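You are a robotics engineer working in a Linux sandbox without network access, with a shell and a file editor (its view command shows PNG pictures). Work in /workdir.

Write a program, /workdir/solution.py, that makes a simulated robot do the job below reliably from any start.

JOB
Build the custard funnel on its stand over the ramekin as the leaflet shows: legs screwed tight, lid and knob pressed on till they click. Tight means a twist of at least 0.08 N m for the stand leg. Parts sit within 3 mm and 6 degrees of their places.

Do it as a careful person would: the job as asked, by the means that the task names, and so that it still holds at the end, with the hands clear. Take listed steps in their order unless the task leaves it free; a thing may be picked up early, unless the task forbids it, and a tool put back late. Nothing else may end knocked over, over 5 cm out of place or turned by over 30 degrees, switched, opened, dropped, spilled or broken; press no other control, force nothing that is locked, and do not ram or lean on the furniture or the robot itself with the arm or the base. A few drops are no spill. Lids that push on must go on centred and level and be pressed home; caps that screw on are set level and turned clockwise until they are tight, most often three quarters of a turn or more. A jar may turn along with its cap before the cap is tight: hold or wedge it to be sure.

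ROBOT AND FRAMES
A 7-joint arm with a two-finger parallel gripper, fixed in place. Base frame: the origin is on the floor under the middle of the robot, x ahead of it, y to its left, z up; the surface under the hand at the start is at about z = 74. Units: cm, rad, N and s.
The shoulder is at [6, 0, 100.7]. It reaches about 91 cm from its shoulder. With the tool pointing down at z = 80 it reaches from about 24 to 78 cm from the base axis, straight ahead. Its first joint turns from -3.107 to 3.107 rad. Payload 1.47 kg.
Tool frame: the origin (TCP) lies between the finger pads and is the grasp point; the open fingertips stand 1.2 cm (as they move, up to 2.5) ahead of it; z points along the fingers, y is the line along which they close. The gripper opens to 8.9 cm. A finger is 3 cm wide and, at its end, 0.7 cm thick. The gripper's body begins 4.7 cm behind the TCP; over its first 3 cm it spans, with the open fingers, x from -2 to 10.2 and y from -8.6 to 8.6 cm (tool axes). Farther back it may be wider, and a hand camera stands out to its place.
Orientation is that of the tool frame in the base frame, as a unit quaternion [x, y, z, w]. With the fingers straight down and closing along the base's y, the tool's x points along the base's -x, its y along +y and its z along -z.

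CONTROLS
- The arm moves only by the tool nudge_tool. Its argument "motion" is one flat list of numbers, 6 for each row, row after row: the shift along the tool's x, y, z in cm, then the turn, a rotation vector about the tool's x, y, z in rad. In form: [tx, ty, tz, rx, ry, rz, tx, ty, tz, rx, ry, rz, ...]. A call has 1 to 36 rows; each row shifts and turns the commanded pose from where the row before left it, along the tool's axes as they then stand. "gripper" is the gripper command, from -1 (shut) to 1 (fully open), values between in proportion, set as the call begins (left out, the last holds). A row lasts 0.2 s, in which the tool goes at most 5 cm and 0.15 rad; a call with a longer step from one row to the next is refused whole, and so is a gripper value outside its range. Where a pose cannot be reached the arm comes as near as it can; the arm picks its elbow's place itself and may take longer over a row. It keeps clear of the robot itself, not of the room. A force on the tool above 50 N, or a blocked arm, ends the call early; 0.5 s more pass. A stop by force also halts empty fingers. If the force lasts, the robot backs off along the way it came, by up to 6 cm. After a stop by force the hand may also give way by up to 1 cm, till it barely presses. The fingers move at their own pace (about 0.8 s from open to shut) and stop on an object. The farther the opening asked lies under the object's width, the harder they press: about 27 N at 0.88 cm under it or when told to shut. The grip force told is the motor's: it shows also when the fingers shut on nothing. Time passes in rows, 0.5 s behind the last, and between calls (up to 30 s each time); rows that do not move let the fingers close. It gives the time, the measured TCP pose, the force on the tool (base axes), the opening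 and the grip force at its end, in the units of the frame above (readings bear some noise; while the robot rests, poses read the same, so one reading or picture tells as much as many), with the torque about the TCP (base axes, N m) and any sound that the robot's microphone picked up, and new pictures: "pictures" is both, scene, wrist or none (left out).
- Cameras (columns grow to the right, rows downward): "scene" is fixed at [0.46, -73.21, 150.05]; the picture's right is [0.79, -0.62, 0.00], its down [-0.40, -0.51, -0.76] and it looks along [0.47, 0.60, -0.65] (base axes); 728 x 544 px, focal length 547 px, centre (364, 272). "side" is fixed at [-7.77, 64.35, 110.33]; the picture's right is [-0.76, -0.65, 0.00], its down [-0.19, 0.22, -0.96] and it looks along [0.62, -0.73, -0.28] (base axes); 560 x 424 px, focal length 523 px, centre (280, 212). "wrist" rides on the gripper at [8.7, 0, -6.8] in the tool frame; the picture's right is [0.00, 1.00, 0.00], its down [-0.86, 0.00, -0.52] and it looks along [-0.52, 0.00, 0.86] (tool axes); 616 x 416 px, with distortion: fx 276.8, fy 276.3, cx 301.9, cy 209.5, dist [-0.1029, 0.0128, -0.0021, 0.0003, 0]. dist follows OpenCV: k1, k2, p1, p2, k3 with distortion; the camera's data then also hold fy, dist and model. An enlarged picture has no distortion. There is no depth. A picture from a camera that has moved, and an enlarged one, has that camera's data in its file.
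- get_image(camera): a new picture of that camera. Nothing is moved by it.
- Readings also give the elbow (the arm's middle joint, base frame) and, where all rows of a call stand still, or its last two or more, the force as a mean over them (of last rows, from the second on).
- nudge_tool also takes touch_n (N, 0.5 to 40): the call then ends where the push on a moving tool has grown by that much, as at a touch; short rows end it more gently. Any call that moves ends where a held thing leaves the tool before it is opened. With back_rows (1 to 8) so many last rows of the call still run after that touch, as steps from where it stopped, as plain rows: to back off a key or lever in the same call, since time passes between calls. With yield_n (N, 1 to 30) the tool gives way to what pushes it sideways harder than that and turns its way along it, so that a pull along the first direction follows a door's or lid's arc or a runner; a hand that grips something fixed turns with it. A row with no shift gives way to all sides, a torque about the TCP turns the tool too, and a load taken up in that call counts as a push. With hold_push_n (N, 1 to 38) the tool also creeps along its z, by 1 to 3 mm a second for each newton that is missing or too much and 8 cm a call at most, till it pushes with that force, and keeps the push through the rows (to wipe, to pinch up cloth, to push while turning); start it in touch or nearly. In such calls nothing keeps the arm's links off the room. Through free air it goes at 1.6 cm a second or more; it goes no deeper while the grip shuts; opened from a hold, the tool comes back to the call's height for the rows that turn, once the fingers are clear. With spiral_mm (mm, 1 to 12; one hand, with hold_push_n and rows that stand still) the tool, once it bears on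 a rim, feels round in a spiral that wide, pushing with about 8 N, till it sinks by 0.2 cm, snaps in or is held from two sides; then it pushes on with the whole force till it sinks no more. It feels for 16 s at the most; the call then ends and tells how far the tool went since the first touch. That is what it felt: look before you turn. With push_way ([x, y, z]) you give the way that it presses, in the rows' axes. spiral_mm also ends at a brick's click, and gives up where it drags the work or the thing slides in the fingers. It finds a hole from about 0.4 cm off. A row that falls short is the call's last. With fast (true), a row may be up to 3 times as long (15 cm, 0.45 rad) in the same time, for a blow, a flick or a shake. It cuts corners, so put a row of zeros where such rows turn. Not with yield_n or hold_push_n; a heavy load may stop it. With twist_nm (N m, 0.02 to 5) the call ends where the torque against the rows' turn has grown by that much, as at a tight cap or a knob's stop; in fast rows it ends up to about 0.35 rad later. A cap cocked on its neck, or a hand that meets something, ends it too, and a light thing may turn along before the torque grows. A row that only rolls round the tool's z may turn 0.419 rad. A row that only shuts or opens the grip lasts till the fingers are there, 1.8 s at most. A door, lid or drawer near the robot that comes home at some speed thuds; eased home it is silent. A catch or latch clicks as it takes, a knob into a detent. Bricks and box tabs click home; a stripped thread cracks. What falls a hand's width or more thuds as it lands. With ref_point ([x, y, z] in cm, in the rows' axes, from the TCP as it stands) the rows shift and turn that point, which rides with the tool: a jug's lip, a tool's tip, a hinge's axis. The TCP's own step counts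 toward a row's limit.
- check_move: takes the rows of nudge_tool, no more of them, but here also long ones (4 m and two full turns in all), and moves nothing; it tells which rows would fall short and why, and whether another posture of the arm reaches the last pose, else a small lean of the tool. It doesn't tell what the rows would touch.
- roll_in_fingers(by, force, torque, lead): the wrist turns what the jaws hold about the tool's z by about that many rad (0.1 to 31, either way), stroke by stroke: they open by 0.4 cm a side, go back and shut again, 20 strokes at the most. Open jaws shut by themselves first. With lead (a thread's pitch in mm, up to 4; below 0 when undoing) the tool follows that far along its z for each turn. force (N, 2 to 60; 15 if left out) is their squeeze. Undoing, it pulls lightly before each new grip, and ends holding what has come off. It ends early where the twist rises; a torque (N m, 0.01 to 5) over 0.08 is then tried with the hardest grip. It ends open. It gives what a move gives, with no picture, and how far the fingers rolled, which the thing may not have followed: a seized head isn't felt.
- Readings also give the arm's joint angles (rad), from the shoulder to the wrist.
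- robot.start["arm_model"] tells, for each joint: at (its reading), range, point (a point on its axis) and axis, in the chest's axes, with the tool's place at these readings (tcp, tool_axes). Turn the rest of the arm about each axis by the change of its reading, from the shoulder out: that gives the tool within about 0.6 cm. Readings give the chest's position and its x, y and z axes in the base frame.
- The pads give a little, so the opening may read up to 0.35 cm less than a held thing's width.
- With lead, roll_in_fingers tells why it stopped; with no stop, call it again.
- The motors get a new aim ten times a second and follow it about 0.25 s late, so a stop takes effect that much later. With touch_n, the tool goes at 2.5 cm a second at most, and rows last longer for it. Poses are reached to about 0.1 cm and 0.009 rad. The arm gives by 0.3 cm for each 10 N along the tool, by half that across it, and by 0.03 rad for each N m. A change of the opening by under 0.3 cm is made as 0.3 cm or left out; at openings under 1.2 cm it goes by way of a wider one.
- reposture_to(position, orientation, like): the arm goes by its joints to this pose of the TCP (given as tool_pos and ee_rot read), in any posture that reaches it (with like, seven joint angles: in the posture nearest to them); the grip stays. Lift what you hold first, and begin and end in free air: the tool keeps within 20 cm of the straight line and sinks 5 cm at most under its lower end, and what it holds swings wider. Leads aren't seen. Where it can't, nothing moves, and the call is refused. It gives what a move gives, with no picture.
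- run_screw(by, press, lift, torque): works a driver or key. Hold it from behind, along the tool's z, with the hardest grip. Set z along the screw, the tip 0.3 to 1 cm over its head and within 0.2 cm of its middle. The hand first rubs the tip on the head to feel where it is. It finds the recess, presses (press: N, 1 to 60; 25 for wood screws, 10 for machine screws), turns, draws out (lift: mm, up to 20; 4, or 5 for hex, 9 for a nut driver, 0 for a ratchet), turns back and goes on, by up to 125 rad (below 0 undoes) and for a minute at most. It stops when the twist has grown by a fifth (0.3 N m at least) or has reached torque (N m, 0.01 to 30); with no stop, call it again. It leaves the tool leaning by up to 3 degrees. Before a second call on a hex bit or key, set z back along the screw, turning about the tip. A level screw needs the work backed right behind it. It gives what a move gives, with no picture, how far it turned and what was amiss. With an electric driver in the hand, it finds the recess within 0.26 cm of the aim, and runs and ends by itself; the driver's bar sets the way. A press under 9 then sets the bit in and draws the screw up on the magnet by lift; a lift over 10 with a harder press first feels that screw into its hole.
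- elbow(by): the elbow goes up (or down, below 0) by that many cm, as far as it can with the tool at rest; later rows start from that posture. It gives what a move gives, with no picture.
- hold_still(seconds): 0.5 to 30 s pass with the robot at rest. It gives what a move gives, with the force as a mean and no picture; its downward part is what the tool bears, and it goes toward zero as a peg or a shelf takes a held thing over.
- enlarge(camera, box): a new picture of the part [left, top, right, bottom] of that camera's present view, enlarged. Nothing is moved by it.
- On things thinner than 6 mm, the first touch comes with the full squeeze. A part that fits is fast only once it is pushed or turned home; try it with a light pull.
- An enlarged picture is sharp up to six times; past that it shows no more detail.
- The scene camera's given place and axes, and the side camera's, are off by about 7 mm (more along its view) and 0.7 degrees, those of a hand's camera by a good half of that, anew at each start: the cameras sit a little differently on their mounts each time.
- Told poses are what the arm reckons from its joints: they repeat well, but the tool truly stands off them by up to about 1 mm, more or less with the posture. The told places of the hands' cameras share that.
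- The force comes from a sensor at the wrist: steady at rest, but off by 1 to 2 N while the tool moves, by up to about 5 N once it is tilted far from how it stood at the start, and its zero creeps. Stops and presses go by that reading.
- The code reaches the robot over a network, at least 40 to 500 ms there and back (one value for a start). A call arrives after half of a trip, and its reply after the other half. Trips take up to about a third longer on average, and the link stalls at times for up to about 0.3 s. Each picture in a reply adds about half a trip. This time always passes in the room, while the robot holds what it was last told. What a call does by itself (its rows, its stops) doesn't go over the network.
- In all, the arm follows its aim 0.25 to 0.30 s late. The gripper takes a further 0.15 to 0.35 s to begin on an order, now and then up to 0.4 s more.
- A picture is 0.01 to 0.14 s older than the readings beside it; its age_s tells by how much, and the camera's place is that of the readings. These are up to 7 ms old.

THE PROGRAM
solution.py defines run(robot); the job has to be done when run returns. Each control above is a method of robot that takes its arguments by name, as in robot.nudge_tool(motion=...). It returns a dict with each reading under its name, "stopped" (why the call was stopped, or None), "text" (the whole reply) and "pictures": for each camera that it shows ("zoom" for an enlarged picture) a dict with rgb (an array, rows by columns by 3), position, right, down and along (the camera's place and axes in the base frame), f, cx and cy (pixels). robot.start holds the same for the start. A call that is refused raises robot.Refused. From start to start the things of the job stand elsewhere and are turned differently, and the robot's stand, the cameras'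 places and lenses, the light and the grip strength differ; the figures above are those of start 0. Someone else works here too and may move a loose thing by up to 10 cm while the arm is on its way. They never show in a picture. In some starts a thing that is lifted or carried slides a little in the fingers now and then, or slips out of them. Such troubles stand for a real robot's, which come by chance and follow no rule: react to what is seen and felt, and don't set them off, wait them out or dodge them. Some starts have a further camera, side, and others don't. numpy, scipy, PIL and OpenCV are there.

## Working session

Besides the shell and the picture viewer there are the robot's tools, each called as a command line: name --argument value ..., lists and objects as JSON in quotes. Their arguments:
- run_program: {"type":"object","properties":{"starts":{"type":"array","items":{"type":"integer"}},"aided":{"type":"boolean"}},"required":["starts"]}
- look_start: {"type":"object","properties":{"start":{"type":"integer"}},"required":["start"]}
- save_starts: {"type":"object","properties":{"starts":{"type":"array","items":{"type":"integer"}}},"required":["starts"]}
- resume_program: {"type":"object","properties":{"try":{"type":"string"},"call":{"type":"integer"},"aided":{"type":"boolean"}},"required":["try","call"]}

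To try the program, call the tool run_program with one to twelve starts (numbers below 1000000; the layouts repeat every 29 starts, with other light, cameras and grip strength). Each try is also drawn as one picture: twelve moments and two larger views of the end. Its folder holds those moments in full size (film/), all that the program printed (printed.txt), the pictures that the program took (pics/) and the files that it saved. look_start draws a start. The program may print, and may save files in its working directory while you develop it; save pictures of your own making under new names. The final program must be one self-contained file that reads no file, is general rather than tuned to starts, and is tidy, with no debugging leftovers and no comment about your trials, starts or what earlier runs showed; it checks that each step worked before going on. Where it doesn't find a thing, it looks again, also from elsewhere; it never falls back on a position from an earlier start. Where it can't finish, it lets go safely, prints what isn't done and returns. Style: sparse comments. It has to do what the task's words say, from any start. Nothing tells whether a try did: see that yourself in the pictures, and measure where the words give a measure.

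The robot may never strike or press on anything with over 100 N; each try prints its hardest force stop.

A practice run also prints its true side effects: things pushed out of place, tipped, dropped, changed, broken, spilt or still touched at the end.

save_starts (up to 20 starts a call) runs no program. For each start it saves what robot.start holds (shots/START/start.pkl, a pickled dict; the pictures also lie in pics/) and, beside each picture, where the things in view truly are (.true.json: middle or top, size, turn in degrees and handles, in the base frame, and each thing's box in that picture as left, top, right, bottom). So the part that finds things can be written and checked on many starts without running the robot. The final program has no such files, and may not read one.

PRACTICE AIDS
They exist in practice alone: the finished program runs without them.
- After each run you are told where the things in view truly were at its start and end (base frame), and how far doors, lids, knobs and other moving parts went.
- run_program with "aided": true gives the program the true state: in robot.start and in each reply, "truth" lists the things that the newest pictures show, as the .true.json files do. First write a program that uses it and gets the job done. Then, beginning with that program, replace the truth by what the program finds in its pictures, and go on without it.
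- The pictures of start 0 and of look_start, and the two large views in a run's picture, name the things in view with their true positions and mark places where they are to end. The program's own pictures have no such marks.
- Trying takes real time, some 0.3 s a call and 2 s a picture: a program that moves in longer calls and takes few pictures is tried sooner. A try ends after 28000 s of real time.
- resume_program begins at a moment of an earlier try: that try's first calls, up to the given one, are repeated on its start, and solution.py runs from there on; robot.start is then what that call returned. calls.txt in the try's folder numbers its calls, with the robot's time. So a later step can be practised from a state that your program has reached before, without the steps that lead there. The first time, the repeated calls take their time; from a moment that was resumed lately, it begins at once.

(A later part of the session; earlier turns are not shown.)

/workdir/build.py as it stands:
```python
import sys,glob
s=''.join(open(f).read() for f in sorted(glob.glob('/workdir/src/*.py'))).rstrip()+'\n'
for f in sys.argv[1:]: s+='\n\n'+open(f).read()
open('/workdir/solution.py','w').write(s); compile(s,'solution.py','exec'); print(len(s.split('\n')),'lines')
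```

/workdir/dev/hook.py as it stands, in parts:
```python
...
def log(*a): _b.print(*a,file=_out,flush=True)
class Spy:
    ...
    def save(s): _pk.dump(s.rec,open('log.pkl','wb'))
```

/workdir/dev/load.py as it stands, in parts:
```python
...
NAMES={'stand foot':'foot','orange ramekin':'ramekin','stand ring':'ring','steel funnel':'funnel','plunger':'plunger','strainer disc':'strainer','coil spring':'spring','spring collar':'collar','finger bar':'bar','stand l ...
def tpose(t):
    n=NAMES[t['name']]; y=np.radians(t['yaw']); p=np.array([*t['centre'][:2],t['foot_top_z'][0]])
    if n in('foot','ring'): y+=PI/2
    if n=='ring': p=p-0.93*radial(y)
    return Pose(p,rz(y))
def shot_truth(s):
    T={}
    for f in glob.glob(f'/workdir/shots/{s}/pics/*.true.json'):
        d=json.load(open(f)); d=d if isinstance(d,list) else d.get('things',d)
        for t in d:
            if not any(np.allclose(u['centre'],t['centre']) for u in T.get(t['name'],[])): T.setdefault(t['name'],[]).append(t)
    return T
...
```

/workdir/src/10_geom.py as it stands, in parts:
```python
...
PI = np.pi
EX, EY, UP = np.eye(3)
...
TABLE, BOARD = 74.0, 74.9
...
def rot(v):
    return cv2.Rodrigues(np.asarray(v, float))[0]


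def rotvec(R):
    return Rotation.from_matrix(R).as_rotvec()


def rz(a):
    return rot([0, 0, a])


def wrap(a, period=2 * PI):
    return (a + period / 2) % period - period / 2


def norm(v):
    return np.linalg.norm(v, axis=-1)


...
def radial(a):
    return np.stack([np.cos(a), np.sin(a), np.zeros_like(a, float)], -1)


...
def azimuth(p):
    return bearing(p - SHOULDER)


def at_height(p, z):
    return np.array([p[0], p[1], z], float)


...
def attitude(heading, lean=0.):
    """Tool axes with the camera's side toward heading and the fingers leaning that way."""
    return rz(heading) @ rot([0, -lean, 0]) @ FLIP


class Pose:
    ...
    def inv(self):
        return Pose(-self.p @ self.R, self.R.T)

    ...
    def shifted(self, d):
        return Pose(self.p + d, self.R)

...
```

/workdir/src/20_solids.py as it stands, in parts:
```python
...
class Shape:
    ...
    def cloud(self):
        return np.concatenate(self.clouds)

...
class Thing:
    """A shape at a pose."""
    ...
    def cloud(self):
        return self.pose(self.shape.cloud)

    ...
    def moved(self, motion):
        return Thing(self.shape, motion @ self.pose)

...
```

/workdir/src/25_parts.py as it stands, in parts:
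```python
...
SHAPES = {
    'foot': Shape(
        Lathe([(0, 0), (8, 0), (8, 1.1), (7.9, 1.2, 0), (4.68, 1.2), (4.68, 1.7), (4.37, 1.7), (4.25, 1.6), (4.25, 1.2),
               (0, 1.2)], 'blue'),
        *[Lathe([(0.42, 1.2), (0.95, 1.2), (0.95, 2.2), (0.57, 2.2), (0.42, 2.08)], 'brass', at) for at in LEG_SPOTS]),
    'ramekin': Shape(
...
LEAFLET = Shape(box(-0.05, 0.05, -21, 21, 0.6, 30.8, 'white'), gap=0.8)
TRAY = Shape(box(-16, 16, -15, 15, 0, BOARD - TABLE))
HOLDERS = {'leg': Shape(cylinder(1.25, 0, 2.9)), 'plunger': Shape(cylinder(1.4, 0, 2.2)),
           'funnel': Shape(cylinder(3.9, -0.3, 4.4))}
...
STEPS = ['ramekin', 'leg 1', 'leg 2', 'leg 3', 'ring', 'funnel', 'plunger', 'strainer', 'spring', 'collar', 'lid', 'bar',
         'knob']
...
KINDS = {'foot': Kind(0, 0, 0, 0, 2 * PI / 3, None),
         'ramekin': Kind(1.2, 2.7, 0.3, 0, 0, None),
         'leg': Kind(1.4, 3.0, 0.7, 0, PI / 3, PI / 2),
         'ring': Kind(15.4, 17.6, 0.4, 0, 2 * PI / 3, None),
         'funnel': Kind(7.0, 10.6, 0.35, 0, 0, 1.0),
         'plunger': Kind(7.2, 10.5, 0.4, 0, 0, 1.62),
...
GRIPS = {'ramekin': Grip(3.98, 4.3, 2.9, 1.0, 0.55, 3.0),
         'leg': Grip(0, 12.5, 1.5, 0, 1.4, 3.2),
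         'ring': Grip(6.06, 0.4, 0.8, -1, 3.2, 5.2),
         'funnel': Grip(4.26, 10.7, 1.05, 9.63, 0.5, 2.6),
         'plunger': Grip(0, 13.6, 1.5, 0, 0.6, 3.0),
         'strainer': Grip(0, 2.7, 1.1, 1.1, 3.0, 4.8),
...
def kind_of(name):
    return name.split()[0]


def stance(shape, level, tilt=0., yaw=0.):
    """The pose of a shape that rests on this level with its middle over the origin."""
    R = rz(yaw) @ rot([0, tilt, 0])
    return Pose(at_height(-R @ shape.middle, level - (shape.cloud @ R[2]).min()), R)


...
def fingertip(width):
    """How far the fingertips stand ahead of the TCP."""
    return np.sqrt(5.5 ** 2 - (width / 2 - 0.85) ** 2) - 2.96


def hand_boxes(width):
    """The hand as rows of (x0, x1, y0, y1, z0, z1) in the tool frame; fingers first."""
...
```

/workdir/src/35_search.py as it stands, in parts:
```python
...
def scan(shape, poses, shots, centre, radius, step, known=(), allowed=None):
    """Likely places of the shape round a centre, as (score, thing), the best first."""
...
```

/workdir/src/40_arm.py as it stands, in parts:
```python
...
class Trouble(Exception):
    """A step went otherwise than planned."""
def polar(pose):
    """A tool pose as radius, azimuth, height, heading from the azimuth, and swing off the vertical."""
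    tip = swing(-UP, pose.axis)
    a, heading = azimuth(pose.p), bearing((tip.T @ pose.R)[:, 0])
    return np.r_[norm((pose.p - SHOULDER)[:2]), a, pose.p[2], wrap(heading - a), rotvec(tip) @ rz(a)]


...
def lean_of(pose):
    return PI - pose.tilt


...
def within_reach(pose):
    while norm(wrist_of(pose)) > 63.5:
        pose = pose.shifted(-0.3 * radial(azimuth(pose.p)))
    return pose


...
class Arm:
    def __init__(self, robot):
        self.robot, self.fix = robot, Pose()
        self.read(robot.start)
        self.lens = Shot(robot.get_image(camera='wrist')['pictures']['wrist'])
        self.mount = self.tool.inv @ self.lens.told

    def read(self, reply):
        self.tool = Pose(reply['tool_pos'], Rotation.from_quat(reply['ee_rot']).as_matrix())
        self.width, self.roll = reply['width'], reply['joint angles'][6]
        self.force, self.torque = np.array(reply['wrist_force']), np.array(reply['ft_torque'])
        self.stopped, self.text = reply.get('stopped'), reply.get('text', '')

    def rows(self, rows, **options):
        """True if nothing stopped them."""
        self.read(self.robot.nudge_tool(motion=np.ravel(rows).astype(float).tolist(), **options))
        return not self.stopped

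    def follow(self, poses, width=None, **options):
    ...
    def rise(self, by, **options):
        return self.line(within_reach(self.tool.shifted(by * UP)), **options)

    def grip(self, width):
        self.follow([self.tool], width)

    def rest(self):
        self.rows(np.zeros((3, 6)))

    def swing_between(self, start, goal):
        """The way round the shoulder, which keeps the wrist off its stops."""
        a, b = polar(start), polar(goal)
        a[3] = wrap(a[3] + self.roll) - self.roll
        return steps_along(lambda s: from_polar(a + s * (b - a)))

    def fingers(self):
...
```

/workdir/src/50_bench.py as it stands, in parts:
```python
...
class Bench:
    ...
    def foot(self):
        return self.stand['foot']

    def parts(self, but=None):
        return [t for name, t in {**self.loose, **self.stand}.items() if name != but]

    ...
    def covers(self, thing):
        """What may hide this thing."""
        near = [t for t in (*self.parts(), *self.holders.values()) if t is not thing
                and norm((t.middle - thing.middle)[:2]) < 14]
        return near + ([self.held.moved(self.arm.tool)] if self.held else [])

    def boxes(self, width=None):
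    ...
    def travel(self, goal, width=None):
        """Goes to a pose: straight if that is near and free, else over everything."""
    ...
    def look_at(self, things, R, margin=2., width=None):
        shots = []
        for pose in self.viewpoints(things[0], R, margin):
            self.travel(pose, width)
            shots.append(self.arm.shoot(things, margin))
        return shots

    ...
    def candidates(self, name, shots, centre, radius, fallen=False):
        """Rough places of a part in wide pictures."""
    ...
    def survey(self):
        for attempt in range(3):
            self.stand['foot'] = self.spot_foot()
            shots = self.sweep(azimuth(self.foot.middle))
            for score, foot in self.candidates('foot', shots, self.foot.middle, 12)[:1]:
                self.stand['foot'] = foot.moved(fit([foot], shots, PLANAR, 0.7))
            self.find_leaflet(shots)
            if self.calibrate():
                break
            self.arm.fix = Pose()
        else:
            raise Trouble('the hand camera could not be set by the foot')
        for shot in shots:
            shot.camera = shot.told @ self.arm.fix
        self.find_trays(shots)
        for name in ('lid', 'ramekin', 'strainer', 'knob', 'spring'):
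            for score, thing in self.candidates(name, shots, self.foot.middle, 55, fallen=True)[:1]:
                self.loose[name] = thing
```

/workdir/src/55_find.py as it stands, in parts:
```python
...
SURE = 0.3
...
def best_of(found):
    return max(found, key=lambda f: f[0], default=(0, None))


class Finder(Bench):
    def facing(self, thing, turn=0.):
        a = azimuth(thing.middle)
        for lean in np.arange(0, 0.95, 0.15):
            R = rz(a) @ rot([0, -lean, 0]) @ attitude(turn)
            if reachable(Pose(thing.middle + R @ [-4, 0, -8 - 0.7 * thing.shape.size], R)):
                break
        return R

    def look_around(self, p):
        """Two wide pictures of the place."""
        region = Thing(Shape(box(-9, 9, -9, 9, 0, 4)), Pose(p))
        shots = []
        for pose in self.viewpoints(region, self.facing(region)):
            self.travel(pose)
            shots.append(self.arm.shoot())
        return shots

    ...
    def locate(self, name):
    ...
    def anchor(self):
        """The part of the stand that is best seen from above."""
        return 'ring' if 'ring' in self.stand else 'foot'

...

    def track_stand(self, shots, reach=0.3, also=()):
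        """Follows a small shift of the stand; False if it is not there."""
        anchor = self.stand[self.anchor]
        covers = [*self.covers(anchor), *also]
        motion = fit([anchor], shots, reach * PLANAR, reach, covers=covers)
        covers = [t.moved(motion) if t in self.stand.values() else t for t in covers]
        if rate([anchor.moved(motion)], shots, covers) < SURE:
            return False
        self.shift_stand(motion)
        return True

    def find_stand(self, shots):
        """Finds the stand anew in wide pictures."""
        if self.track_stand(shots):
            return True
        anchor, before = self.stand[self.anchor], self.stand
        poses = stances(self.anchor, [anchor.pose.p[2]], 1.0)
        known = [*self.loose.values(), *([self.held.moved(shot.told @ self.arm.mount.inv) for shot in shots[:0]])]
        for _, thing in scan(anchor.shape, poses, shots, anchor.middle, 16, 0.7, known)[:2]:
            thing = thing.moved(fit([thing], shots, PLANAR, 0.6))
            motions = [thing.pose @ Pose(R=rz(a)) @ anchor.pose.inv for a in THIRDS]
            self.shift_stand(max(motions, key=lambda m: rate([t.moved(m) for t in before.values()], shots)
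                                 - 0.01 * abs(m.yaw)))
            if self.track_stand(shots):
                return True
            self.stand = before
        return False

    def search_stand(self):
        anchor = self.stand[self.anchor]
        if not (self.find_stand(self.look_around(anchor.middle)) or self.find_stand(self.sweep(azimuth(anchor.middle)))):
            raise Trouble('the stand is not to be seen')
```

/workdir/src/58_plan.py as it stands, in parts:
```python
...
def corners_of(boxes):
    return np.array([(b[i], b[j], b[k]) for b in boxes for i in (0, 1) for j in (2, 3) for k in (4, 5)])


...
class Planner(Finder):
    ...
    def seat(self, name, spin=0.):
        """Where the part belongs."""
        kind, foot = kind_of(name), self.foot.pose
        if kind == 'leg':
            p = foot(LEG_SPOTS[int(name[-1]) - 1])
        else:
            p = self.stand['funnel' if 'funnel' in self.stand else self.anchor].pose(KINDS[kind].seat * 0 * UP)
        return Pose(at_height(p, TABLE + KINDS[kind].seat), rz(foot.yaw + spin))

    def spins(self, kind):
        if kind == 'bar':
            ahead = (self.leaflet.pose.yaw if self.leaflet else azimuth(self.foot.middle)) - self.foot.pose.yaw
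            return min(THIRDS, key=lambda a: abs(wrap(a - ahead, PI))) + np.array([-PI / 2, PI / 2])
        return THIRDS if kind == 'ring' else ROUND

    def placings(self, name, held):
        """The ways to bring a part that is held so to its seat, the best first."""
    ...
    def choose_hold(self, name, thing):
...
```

```bash
cd /workdir && python3 - <<'EOF'
import re
s=open('src/58_plan.py').read()
s=s.replace("""            p = self.stand['funnel' if 'funnel' in self.stand else self.anchor].pose(KINDS[kind].seat * 0 * UP)
""","""            p = self.stand.get('funnel', self.stand[self.anchor]).middle
""")
open('src/58_plan.py','w').write(s)
s=open('src/55_find.py').read()
s=s.replace("""        known = [*self.loose.values(), *([self.held.moved(shot.told @ self.arm.mount.inv) for shot in shots[:0]])]
        for _, thing in scan(anchor.shape, poses, shots, anchor.middle, 16, 0.7, known)[:2]:""","""        for _, thing in scan(anchor.shape, poses, shots, anchor.middle, 16, 0.7)[:2]:""")
s=s.replace("""    def track_stand(self, shots, reach=0.3, also=()):""","""    def track_stand(self, shots, reach=0.3):""")
s=s.replace("""        covers = [*self.covers(anchor), *also]
""","""        covers = self.covers(anchor)
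""")
s=s.replace("shots.append(self.arm.shoot())","shots.append(self.shoot())")
open('src/55_find.py','w').write(s)
s=open('src/50_bench.py').read()
s=s.replace("""        near = [t for t in (*self.parts(), *self.holders.values()) if t is not thing
                and norm((t.middle - thing.middle)[:2]) < 14]
        return near + ([self.held.moved(self.arm.tool)] if self.held else [])
""","""        return [t for t in (*self.parts(), *self.holders.values())
                if t is not thing and norm((t.middle - thing.middle)[:2]) < 14]

    def shoot(self, things=(), margin=0.5):
        shot = self.arm.shoot(things, margin)
        if self.held:
            shot.covers.append(self.held.moved(self.arm.tool))
        return shot
""")
s=s.replace("shots.append(self.arm.shoot(things, margin))","shots.append(self.shoot(things, margin))").replace("shots.append(self.arm.shoot())","shots.append(self.shoot())")
s=s.replace("""        for name in ('lid', 'ramekin', 'strainer', 'knob', 'spring'):
            for score, thing in self.candidates(name, shots, self.foot.middle, 55, fallen=True)[:1]:
""","""        for name in ('lid', 'ramekin', 'strainer', 'knob', 'spring'):
            centre, radius = (self.loose['bar'], 26) if name == 'spring' and 'bar' in self.loose else (self.foot, 55)
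            for score, thing in self.candidates(name, shots, centre.middle, radius, fallen=True)[:1]:
""")
open('src/50_bench.py','w').write(s)
s=open('src/40_arm.py').read()
s=s.replace("""        self.stopped, self.text = reply.get('stopped'), reply.get('text', '')
""","""        self.stopped = reply.get('stopped')
        self.clicks += any(line.startswith('heard') and ('snap' in line or 'click' in line)
                           for line in reply.get('text', '').splitlines())
""").replace("self.robot, self.fix = robot, Pose()","self.robot, self.fix, self.clicks = robot, Pose(), 0")
s=s.replace("""    def rest(self):
        self.rows(np.zeros((3, 6)))
""","""    def weigh(self):
        """The upward force on the tool at rest."""
        self.rows(np.zeros((3, 6)))
        return self.force[2]

    def spin(self, by):
        n = int(abs(by) / 0.4) + 1
        return self.rows([[0, 0, 0, 0, 0, by / n]] * n)
""")
open('src/40_arm.py','w').write(s)
EOF
cat > src/60_job.py <<'EOF'
# ---------------------------------------------------------------- the job

PRESSED = ('lid', 'knob')


class Builder(Planner):
    def __init__(self, robot):
        super().__init__(robot)
        self.contact, self.fast = None, set()

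    def holds(self, name):
        width = GRIPS[kind_of(name)].width
        return 0.6 * width < self.arm.width < width + 0.45

    def fetch(self, name):
        arm, thing = self.arm, self.locate(name)
        hold = self.choose_hold(name, thing)
        over = thing.cloud[:, 2].max() + 1.5 - hold.tool(corners_of(hand_boxes(hold.opening)))[:, 2].min()
        self.travel(hold.tool.shifted(over * UP), hold.opening)
        rating, seen = settle(thing, [self.shoot([thing], 0.8)], [0.1, 0.1, 0.01, 0, 0, 0], 0.2, self.covers(thing))
        if rating < SURE:
            raise Trouble('it is no longer where it was')
        tool = hold.tool.shifted(seen.middle - thing.middle)
        if not arm.follow([tool.shifted(h * UP) for h in np.linspace(over, 0, int(over / 0.3) + 2)], touch_n=4):
            raise Trouble('the fingers met something')
        arm.grip(0)
        if not self.holds(name):
            raise Trouble('the fingers missed it')
        slip = (arm.tool.inv @ tool)(hold.contact) - hold.contact
        self.held, self.contact = seen.moved(arm.tool.inv).moved(Pose(-slip * EY)), hold.contact
        del self.loose[name]
        if not (arm.rise(5, stride=1.5) and self.holds(name)):
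            raise Trouble('it did not come up')

    def check_grip(self, name):
        """Measures how the part sits in the fingers by now."""
        arm = self.arm
        if not self.holds(name):
            raise Trouble('it slipped out of the fingers')
        thing, frame = self.held.moved(arm.tool), arm.tool @ Pose(self.contact)
        shots = [arm.shoot([thing], 0.8)]
        rating, thing = settle(thing, shots, [0.06, 0.05, 0.08, 0.03, 0.03, 0.03], 0.25, frame=frame)
        if rating < SURE:
            raise Trouble('it is not to be made out in the fingers')
        self.held = thing.moved(arm.tool.inv)

    def tool_at(self, name, spin, height):
        """The tool's pose with the held part that far over its seat, and in line with the rod where there is one."""
        spec, seat = KINDS[kind_of(name)], self.seat(name, spin)
        if 'plunger' in self.stand:
            aside = at_height(self.stand['plunger'].pose(14.9 * UP) - seat.p, 0)
            seat = seat.shifted(aside * np.clip(height / (spec.entry - spec.seat - 1), 0, 1))
        return seat.shifted(height * UP) @ self.held.pose.inv

    def line_up(self, name, attempt):
        """Brings the held part over its place, with the stand in sight."""
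        spec = KINDS[kind_of(name)]
        options = self.placings(name, self.held.pose)
        if not options:
            raise Trouble('its place is out of reach')
        placing = options[min(attempt, len(options) - 1)]
        low = spec.entry - spec.seat + 1
        high = max(t.cloud[:, 2].max() for t in self.stand.values()) + 2 - TABLE - spec.seat
        for height in (high, low) if high > low + 3 else (low,):
            self.travel(self.tool_at(name, placing.spin, height))
            if not self.track_stand([self.shoot([self.stand[self.anchor]], 1)]):
                self.search_stand()
                raise Trouble('the stand has been moved')
        self.check_grip(name)
        return placing

    def lower(self, name, placing):
        """Feels the part down to its seat, or as far as the fingers can go."""
        arm, spec = self.arm, KINDS[kind_of(name)]
        heights = [spec.entry - spec.seat]
        while heights[-1] > (placing.lift or -0.5) + 0.05:
            gentle = heights[-1] > heights[0] - 1.6 or heights[-1] < placing.lift + 1.2
            heights.append(heights[-1] - (0.1 if gentle else 0.3))
        arm.line(self.tool_at(name, placing.spin, heights[0]))
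        arm.follow([self.tool_at(name, placing.spin, h) for h in heights], touch_n=3)
        height = self.held.moved(arm.tool).pose.p[2] - TABLE - spec.seat
        if height > placing.lift + spec.slack or not self.holds(name):
            raise Trouble(f'it stuck {height:.1f} cm over its seat')

    def let_go(self, name):
        self.loose[name], self.held = self.held.moved(self.arm.tool), None
        self.arm.grip(GRIPS[kind_of(name)].opening)

    def deliver(self, name, attempt):
        arm, kind = self.arm, kind_of(name)
        placing = self.line_up(name, attempt)
        weight, clicks = arm.weigh(), arm.clicks
        self.lower(name, placing)
        if kind == 'leg':
            self.start_thread(name, placing.stroke, weight)
        if kind in PRESSED and not placing.lift:
            arm.line(arm.tool.shifted(-2 * UP), 0.08, touch_n=25)
        self.let_go(name)
        if kind == 'leg':
            self.screw(name)
        if kind in PRESSED and arm.clicks > clicks:
            self.fast.add(name)

    # ---- fastening

    def turn(self, about, by, step=0.14, **options):
        """Turns clockwise about an upright axis, pushing down; False if the twist ended it."""
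        arm = self.arm
        return arm.follow([arm.tool.turned(rz(-a), about) for a in np.linspace(0, by, int(by / step) + 2)[1:]],
                          push_way=(-arm.tool.R[2]).tolist(), **options)

    def start_thread(self, name, stroke, weight):
        arm = self.arm
        self.turn(self.held.moved(arm.tool).pose(12 * UP), stroke, hold_push_n=4, twist_nm=0.08)
        arm.rise(0.4)
        if arm.weigh() > weight - 0.9:
            raise Trouble('the thread did not take')
        arm.rise(-0.25)

    def screw(self, name):
        """Strokes of five flats each, till the leg is tight."""
        arm, leg = self.arm, self.loose[name]
        top = at_height(leg.pose(12 * UP), TABLE + 15.2)
        for _ in range(9):
            heading = polar(arm.tool)[3]
            upright = Pose(top, attitude(azimuth(top) + heading))
            if lean_of(arm.tool) > 0.04:
                arm.line(upright)
            back = PI / 3 * int((2.65 - heading) / (PI / 3))
            arm.spin(-back)
            arm.line(upright.turned(rz(back), top))
            slack = arm.torque[2]
            arm.grip(0)
            if not self.holds(name):
                raise Trouble('the leg is not between the fingers')
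            if not self.turn(arm.tool.p, min(5.0, heading + back + 2.4), hold_push_n=4, twist_nm=0.05):
                self.turn(arm.tool.p, 0.2, 0.015, hold_push_n=12, twist_nm=0.1)
                arm.weigh()
                if slack - arm.torque[2] > 0.095:
                    self.fast.add(name)
            arm.grip(GRIPS['leg'].opening)
            if name in self.fast:
                return
        raise Trouble('it does not get tight')

    def press(self, name):
        """Presses a part that sits on the rod home with the fingertips."""
        arm, thing, clicks = self.arm, self.loose[name], self.arm.clicks
        width, top = (4.4, 0.95) if name == 'lid' else (0, 3.0)
        tool = Pose(thing.pose(top * UP) + fingertip(width) * UP, attitude(azimuth(thing.middle)))
        self.travel(tool.shifted(6 * UP), width)
        arm.line(tool.shifted(0.5 * UP), 0.4, touch_n=4)
        arm.line(tool.shifted(-2 * UP), 0.08, touch_n=32)
        if arm.clicks > clicks:
            self.fast.add(name)

    # ---- checking

    def inspect(self, name):
        """Looks at the part on the stand; how far over its seat it sits, or None if it is not on there."""
        kind, let_go = kind_of(name), self.loose[name]
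        seated = Thing(let_go.shape, self.seat(name, let_go.pose.yaw - self.foot.pose.yaw))
        self.loose[name] = seated
        self.arm.rise(4)
        shots = self.look_at([seated, self.stand[self.anchor]], self.facing(seated), 1, 8.9)
        if not self.track_stand(shots, 0.5):
            del self.loose[name]
            self.search_stand()
            self.loose[name] = Thing(seated.shape, self.seat(name, let_go.pose.yaw - self.foot.pose.yaw))
            raise Trouble('the stand has been moved')
        if 'plunger' in self.stand:
            rod = self.stand['plunger']
            rating, rod = settle(rod, shots, [0, 0, 0, 0.02, 0.02, 0], 0.3, self.covers(rod), Pose(rod.pose.p))
            if rating > SURE:
                self.stand['plunger'] = rod
        covers, seat = self.covers(seated), self.seat(name, let_go.pose.yaw - self.foot.pose.yaw)
        rating, thing = best_of(settle(Thing(seated.shape, pose), shots, [0.2, 0.2, 0.2, 0.04, 0.04, 0.05], 0.3, covers)
                                for pose in (seat, let_go.pose))
        if rating < SURE:
            return None
        self.loose[name] = thing
        aside = norm((thing.middle - seat.p)[:2]) > (0.6 if 'plunger' in self.stand or kind == 'plunger' else 0.28)
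        turned = kind == 'bar' and abs(wrap(thing.pose.yaw - self.foot.pose.yaw - self.spins(kind)[0], PI)) > 0.08
        return None if aside or turned or thing.pose.tilt > 0.09 else thing.pose.p[2] - seat.p[2]

    def back_off(self, name):
        """After a trouble: notes a lost part, and gets the hand into free air."""
        arm = self.arm
        if self.held and not self.holds(name):
            self.let_go(name)
            last = self.loose[name]
            self.loose[name] = Thing(last.shape, stance(last.shape, BOARD).shifted(at_height(last.middle, 0)))
        if not self.held and arm.width < GRIPS[kind_of(name)].opening - 0.3:
            arm.grip(GRIPS[kind_of(name)].opening)
        arm.rise(np.clip(108 - arm.tool.p[2], 0, 9), stride=1.5)

    def mount(self, name):
        kind, placed, tries = kind_of(name), False, 0
        for _ in range(9):
            try:
                if not placed:
                    if not self.held:
                        self.fetch(name)
                    tries += 1
                    self.deliver(name, tries - 1)
                    placed = True
                height = self.inspect(name)
                if height is None or height > KINDS[kind].slack:
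                    placed = False
                    raise Trouble('it is not in its place')
                if kind in PRESSED and name not in self.fast:
                    self.press(name)
                else:
                    self.stand[name] = self.loose.pop(name)
                    return
            except Trouble as trouble:
                print(f'{name}: {trouble}')
                self.back_off(name)
        raise Trouble(f'the {name} could not be fitted')

    def withdraw(self):
        arm = self.arm
        arm.line(within_reach(Pose(at_height(arm.tool.p, max(arm.tool.p[2], 110)), arm.tool.R)), width=8.9)


def run(robot):
    builder = Builder(robot)
    try:
        builder.survey()
        for name in STEPS:
            builder.mount(name)
        print('The funnel is built.')
    except (Trouble, robot.Refused) as trouble:
        print(f'Stopped: {trouble}. Not done:', ', '.join(name for name in STEPS if name not in builder.stand))
    builder.withdraw()
EOF
cat > dev/r_full.py <<'EOF'
# ---- dev: traced run
_N={'stand foot':'foot','orange ramekin':'ramekin','stand ring':'ring','steel funnel':'funnel','plunger':'plunger','strainer disc':'strainer','coil spring':'spring','spring collar':'collar','finger bar':'bar','stand leg':'leg','funnel lid':'lid','plunger knob':'knob'}
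_R={v:k for k,v in _N.items()}
_spy=None
def print(*a): _b.print(*a); log('!!',*a)
def _kind(t): return next((k for k,s in SHAPES.items() if s is t.shape),None)
def _err(t):
    k=_kind(t); T=_spy.T.get(_R.get(k))
    if not T: return ''
    m=t.middle+(t.pose.R@[0.93,0,0]*0 if k=='ring' else 0)
    u=min(T,key=lambda u:norm(np.array(u['centre'])-m)); c=np.array(u['centre'])
    if k=='ring': c=c-0.93*radial(np.radians(u['yaw']+90))
    return 'err %s tilt %.1f/%s'%(m-c,np.degrees(t.pose.tilt),u['tilt'])
_settle=settle
def settle(thing,*a,**k):
    r,t=_settle(thing,*a,**k); log('     settle',_kind(t),'%.2f'%r,t.middle,'by',t.middle-thing.middle,_err(t)); return r,t
def _trace(cls,name,show=lambda s,r:''):
    f=getattr(cls,name)
    def g(s,*a,**k):
        t0=_time.process_time(); old=_spy.tag; _spy.tag=name+' '+(a[0] if a and isinstance(a[0],str) else '')
        if name in('mount',): log('==',name,a[0],'call',_spy.n); _save(s,a[0])
        try: r=f(s,*a,**k)
        finally: _spy.tag=old
        log('   >',name,*[x for x in a if isinstance(x,(str,float,int))],show(s,r),'cpu %.1f'%(_time.process_time()-t0)); return r
    setattr(cls,name,g)
def _state(s):
    P=lambda t:(t.pose.p.round(4).tolist(),rotvec(t.pose.R).round(6).tolist())
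    return dict(fix=(s.arm.fix.p.tolist(),rotvec(s.arm.fix.R).tolist()),loose={n:P(t) for n,t in s.loose.items()},stand={n:P(t) for n,t in s.stand.items()},
        holders={n:P(t) for n,t in s.holders.items()},trays=[P(t) for t in s.trays],leaflet=s.leaflet and P(s.leaflet),n=_spy.n)
_states={}
def _save(s,name): _states[name]=_state(s); _pk.dump(_states,open('states.pkl','wb'))
def _load(s,d):
    Q=lambda p:Pose(p[0],rot(p[1]))
    s.arm.fix=Q(d['fix']); s.trays=[Thing(TRAY,Q(p)) for p in d['trays']]; s.leaflet=d['leaflet'] and Thing(LEAFLET,Q(d['leaflet']))
    s.loose={n:Thing(SHAPES[kind_of(n)],Q(p)) for n,p in d['loose'].items()}; s.stand={n:Thing(SHAPES[kind_of(n)],Q(p)) for n,p in d['stand'].items()}
    s.holders={n:Thing(HOLDERS[kind_of(n)],Q(p)) for n,p in d['holders'].items()}
for _n in ('mount','fetch','examine','check_grip','lower','screw','start_thread','press','search_stand','look_around','sweep','calibrate'): _trace(Builder,_n)
_trace(Builder,'inspect',lambda s,r:r)
_trace(Builder,'line_up',lambda s,r:np.array(r))
_trace(Builder,'survey',lambda s,r:'fix %s %s '%(s.arm.fix.p,np.degrees(rotvec(s.arm.fix.R)))+' '.join('%s %s'%(n,t.middle) for n,t in s.loose.items() if n in('lid','ramekin','strainer','knob','spring')))
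_trace(Builder,'choose_hold',lambda s,r:'cost %.2f lean %.2f head %.2f open %.1f contact %s'%(r.cost,lean_of(r.tool),polar(r.tool)[3],r.opening,r.contact))
_rate=rate; _last=[0]
def rate(*a,**k): _last[0]=_rate(*a,**k); return _last[0]
_trace(Builder,'track_stand',lambda s,r:'%s %.2f %s %.1f %s'%(r,_last[0],s.stand[s.anchor].middle,np.degrees(s.stand[s.anchor].pose.yaw),_err(s.stand[s.anchor])))
_run=run; RESUME=None; ONLY=None
def run(robot):
    global _spy,STEPS
    _spy=Spy(robot,RESUME['n'] if RESUME else 0)
    if RESUME:
        Builder.survey=lambda s:_load(s,RESUME); STEPS=[n for n in STEPS if n not in RESUME['stand']]
    if ONLY: STEPS=[n for n in STEPS if n in ONLY]
    try: _run(_spy)
    except Exception: log(_tb.format_exc()); _b.print('CRASH')
    finally: _spy.save()
EOF
python3 build.py dev/hook.py dev/r_full.py && cat > dev/t_plan.py <<'EOF'
exec(open('/workdir/dev/load.py').read())
import time
def world(s):
    T=shot_truth(s); b=Planner.__new__(Planner); b.loose={}; b.stand={}; b.holders={}; b.trays=[]; b.held=None; b.leaflet=None
    for n,ts in T.items():
        if 'board' in n: t=ts[0]; b.trays.append(Thing(TRAY,Pose([*t['centre'][:2],TABLE],rz(np.radians(t['yaw']+90)))))
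        elif 'leaflet' in n:
            t=ts[0]; y=np.radians(t['yaw']+90); R=rz(y)@rot([0,0.533,0]); b.leaflet=Thing(LEAFLET,Pose(at_height(np.array(t['centre'])-R@[0,0,15.5],TABLE),R))
        elif n in NAMES:
            k=NAMES[n]
            for i,t in enumerate(ts):
                name=k+(' %d'%(i+1) if k=='leg' else ''); p=tpose(t)
                if t['tilt']>30: p=stance(SHAPES[k],TABLE,np.radians(t['tilt']),np.radians(t['yaw']+LY)).shifted(at_height(t['centre'],0))
                elif t['tilt']>3: p=Pose(at_height(p.p,74.9),p.R)
                (b.stand if k=='foot' else b.loose)[name]=Thing(SHAPES[k],p)
                if k in HOLDERS: b.holders[name]=Thing(HOLDERS[k],p)
    return b
LY=90
for s in map(int,sys.argv[1:]):
    b=world(s); out=[]; t0=time.time()
    for name in STEPS:
        if name not in b.loose: out.append(name+' ?'); spin=0
        else:
            try:
                h=b.choose_hold(name,b.loose[name]); p=b.placings(name,h.tool.inv@b.loose[name].pose)[0]; spin=p.spin
                if lean_of(h.tool)>0.05 or h.cost>1.3 or len(sys.argv)==2: out.append('%s c%.1f l%.1f o%.1f d%.1f lift%.1f st%.1f'%(name,h.cost,lean_of(h.tool),h.opening,fingertip(GRIPS[kind_of(name)].width)-h.contact[2],p.lift,p.stroke))
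            except Trouble as e: out.append(name+' FAIL'); spin=0
            del b.loose[name]
        b.stand[name]=Thing(SHAPES[kind_of(name)],b.seat(name,spin))
    print(s,'%.0fs'%(time.time()-t0),' | '.join(out),flush=True)
EOF
python3 dev/t_plan.py 0
```

```text
1532 lines
0 34s ramekin c0.2 l0.0 o3.0 d2.9 lift0.0 st0.0 | leg 1 c0.1 l0.0 o3.2 d1.5 lift0.0 st4.7 | leg 2 c0.1 l0.0 o3.2 d1.5 lift0.0 st4.7 | leg 3 c0.2 l0.0 o3.2 d1.5 lift0.0 st4.3 | ring c0.8 l0.0 o5.2 d0.8 lift0.0 st0.0 | funnel c0.6 l0.0 o2.6 d1.0 lift0.0 st0.0 | plunger c0.0 l0.0 o3.0 d1.5 lift0.0 st0.0 | strainer c0.7 l0.0 o4.8 d1.1 lift0.0 st0.0 | spring c1.6 l0.0 o3.0 d0.7 lift2.2 st0.0 | collar c1.0 l0.0 o3.4 d0.6 lift0.8 st0.0 | lid c0.5 l0.0 o4.4 d0.7 lift0.0 st0.0 | bar c1.1 l0.0 o3.6 d0.4 lift0.0 st0.0 | knob c0.0 l0.0 o4.4 d0.9 lift0.0 st0.0  File "<stdin>", line 45
    ""","""    def weigh(self):
        ^^^^^^^^^^^^^^^^^^^^^^^
SyntaxError: invalid syntax. Perhaps you forgot a comma?
```

```bash
cd /workdir && cat > dev/sub.py <<'EOF'
def sub(f,*pairs):
    p='/workdir/'+f; s=open(p).read()
    for a,b in zip(pairs[::2],pairs[1::2]):
        assert s.count(a)>=1,(f,a)
        s=s.replace(a,b)
    open(p,'w').write(s)
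EOF
python3 - <<'EOF'
exec(open('dev/sub.py').read())
sub('src/58_plan.py','''self.stand['funnel' if 'funnel' in self.stand else self.anchor].pose(KINDS[kind].seat * 0 * UP)''','''self.stand.get('funnel', self.stand[self.anchor]).middle''')
sub('src/55_find.py','''        known = [*self.loose.values(), *([self.held.moved(shot.told @ self.arm.mount.inv) for shot in shots[:0]])]
        for _, thing in scan(anchor.shape, poses, shots, anchor.middle, 16, 0.7, known)[:2]:''','''        for _, thing in scan(anchor.shape, poses, shots, anchor.middle, 16, 0.7)[:2]:''',
'''reach=0.3, also=()):''','''reach=0.3):''','''[*self.covers(anchor), *also]''','''self.covers(anchor)''',"shots.append(self.arm.shoot())","shots.append(self.shoot())")
sub('src/50_bench.py','''        near = [t for t in (*self.parts(), *self.holders.values()) if t is not thing
                and norm((t.middle - thing.middle)[:2]) < 14]
        return near + ([self.held.moved(self.arm.tool)] if self.held else [])
''','''        return [t for t in (*self.parts(), *self.holders.values())
                if t is not thing and norm((t.middle - thing.middle)[:2]) < 14]

    def shoot(self, things=(), margin=0.5):
        shot = self.arm.shoot(things, margin)
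        if self.held:
            shot.covers.append(self.held.moved(self.arm.tool))
        return shot
''',"shots.append(self.arm.shoot(things, margin))","shots.append(self.shoot(things, margin))","shots.append(self.arm.shoot())","shots.append(self.shoot())",
'''            for score, thing in self.candidates(name, shots, self.foot.middle, 55, fallen=True)[:1]:
''','''            centre, radius = (self.loose['bar'], 26) if name == 'spring' and 'bar' in self.loose else (self.foot, 55)
            for score, thing in self.candidates(name, shots, centre.middle, radius, fallen=True)[:1]:
''')
sub('src/40_arm.py','''        self.stopped, self.text = reply.get('stopped'), reply.get('text', '')
''','''        self.stopped = reply.get('stopped')
        self.clicks += any(line.startswith('heard') and ('snap' in line or 'click' in line)
                           for line in reply.get('text', '').splitlines())
''',"self.robot, self.fix = robot, Pose()","self.robot, self.fix, self.clicks = robot, Pose(), 0",
'''    def rest(self):
        self.rows(np.zeros((3, 6)))
''','''    def weigh(self):
        """The upward force on the tool at rest."""
        self.rows(np.zeros((3, 6)))
        return self.force[2]

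    def spin(self, by):
        n = int(abs(by) / 0.4) + 1
        return self.rows([[0, 0, 0, 0, 0, by / n]] * n)
''')
EOF
python3 build.py dev/hook.py dev/r_full.py; (timeout 560 python3 dev/t_plan.py 1 3 8 9 13 14 > /tmp/p1.txt 2>&1 &  timeout 560 python3 dev/t_plan.py 15 17 19 5 12 > /tmp/p2.txt 2>&1; wait); cat /tmp/p1.txt /tmp/p2.txt
```

```text
1545 lines
1 36s leg 1 c1.2 l0.4 o3.2 d1.5 lift0.0 st4.3 | leg 2 c0.7 l0.3 o3.2 d1.5 lift0.0 st4.7 | leg 3 c0.4 l0.1 o3.2 d1.5 lift0.0 st4.3 | spring c1.6 l0.0 o3.0 d0.7 lift2.2 st0.0
3 17s spring FAIL | knob c0.2 l0.1 o4.4 d0.9 lift0.0 st0.0
8 36s spring c1.6 l0.0 o3.0 d0.7 lift2.2 st0.0 | knob FAIL
9 38s leg 1 c0.7 l0.3 o3.2 d1.5 lift0.0 st4.7 | leg 2 c0.4 l0.2 o3.2 d1.5 lift0.0 st4.7 | spring c1.6 l0.0 o3.0 d0.7 lift2.2 st0.0
13 23s spring c3.5 l0.6 o3.0 d0.7 lift2.4 st0.0
14 31s spring c1.7 l0.1 o3.0 d0.7 lift2.4 st0.0 | collar c1.5 l0.2 o3.4 d0.6 lift1.0 st0.0 | knob c2.0 l0.6 o4.4 d0.9 lift0.0 st0.0
15 33s spring c1.7 l0.1 o3.0 d0.7 lift2.4 st0.0 | collar c1.7 l0.3 o3.4 d0.6 lift1.0 st0.0 | knob c0.9 l0.3 o4.4 d0.9 lift0.0 st0.0
17 29s spring c2.0 l0.2 o3.0 d0.7 lift2.4 st0.0 | collar c1.4 l0.2 o3.4 d0.6 lift1.0 st0.0 | knob c1.2 l0.4 o4.4 d0.9 lift0.0 st0.0
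19 30s plunger c0.1 l0.1 o3.0 d1.5 lift0.0 st0.0 | spring c1.6 l0.0 o3.0 d0.7 lift2.2 st0.0 | collar c1.7 l0.3 o3.4 d0.6 lift1.0 st0.0
5 37s spring c1.6 l0.0 o3.0 d0.7 lift2.2 st0.0
12 34s spring c1.6 l0.0 o3.0 d0.7 lift2.2 st0.0
```

run_program --starts '[0]' --aided true

```text
start 0: the program ran to its end; ended at 562 s after 285 calls; force stops 0; side effects: none; picture: runs/014_start0/film.png
truly, at the start (base frame, cm): stand foot middle [47.8, -10.4, 75.1], turned -81.0 degrees; orange ramekin middle [36.6, 9.4, 77.3], turned 161.0 degrees; stand ring middle [42.3, 26.3, 76.3], turned -87.0 degrees; steel funnel middle [49.6, 11.3, 80.8], turned -87.0 degrees; plunger middle [56.8, -27.5, 82.4], turned -90.0 degrees; strainer disc middle [30.6, -27.1, 76.6], turned 51.0 degrees; coil spring middle [51.9, -48.8, 76.5], turned 110.0 degrees; spring collar middle [56.8, -40.5, 76.1], turned -90.0 degrees; finger bar middle [48.3, -38.5, 76.2], turned -90.0 degrees; stand leg middle [56.1, 31.9, 82.7], turned -87.0 degrees; stand leg middle [56.4, 25.9, 82.7], turned -87.0 degrees; stand leg middle [56.7, 19.9, 82.7], turned -87.0 degrees; funnel lid middle [44.3, -53.8, 76.1], turned 7.0 degrees; plunger knob middle [41.1, -35.0, 76.4], turned -78.0 degrees; funnel stand board middle [45.2, 19.9, 76.7], turned -87.0 degrees
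truly, at the end (base frame, cm): stand foot middle [39.5, -0.6, 75.6], turned -80.0 degrees; orange ramekin middle [39.5, -0.8, 78.1], turned 103.0 degrees; stand ring middle [42.3, 26.3, 76.3], turned -87.0 degrees; steel funnel middle [49.6, 11.3, 80.8], turned -87.0 degrees; plunger middle [56.8, -27.5, 82.4], turned -90.0 degrees; strainer disc middle [30.6, -27.1, 76.6], turned 51.0 degrees; coil spring middle [51.9, -48.8, 76.5], turned 110.0 degrees; spring collar middle [56.8, -40.5, 76.1], turned -90.0 degrees; finger bar middle [48.3, -38.5, 76.2], turned -90.0 degrees; stand leg middle [56.1, 31.9, 82.7], turned -87.0 degrees; stand leg middle [35.3, 3.8, 84.0], turned 35.0 degrees; stand leg middle [46.1, 0.0, 83.6], turned 35.0 degrees; funnel lid middle [44.3, -53.8, 76.1], turned 7.0 degrees; plunger knob middle [41.1, -35.0, 76.4], turned -78.0 degrees
leg 2: it does not get tight
leg 2: the way was cut short: stopped in row 4: the held thing left the tool; the commanded pose is now the measured one
leg 2: the way was cut short: stopped in row 4: the held thing left the tool; the commanded pose is now the measured one
leg 2: there is no way to take it
leg 2: there is no way to take it
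leg 2: there is no way to take it
leg 2: there is no way to take it
leg 2: there is no way to take it
leg 2: the fingers missed it
Stopped: the leg 2 could not be fitted. Not done: leg 2, leg 3, ring, funnel, plunger, strainer, spring, collar, lid, bar, knob
```

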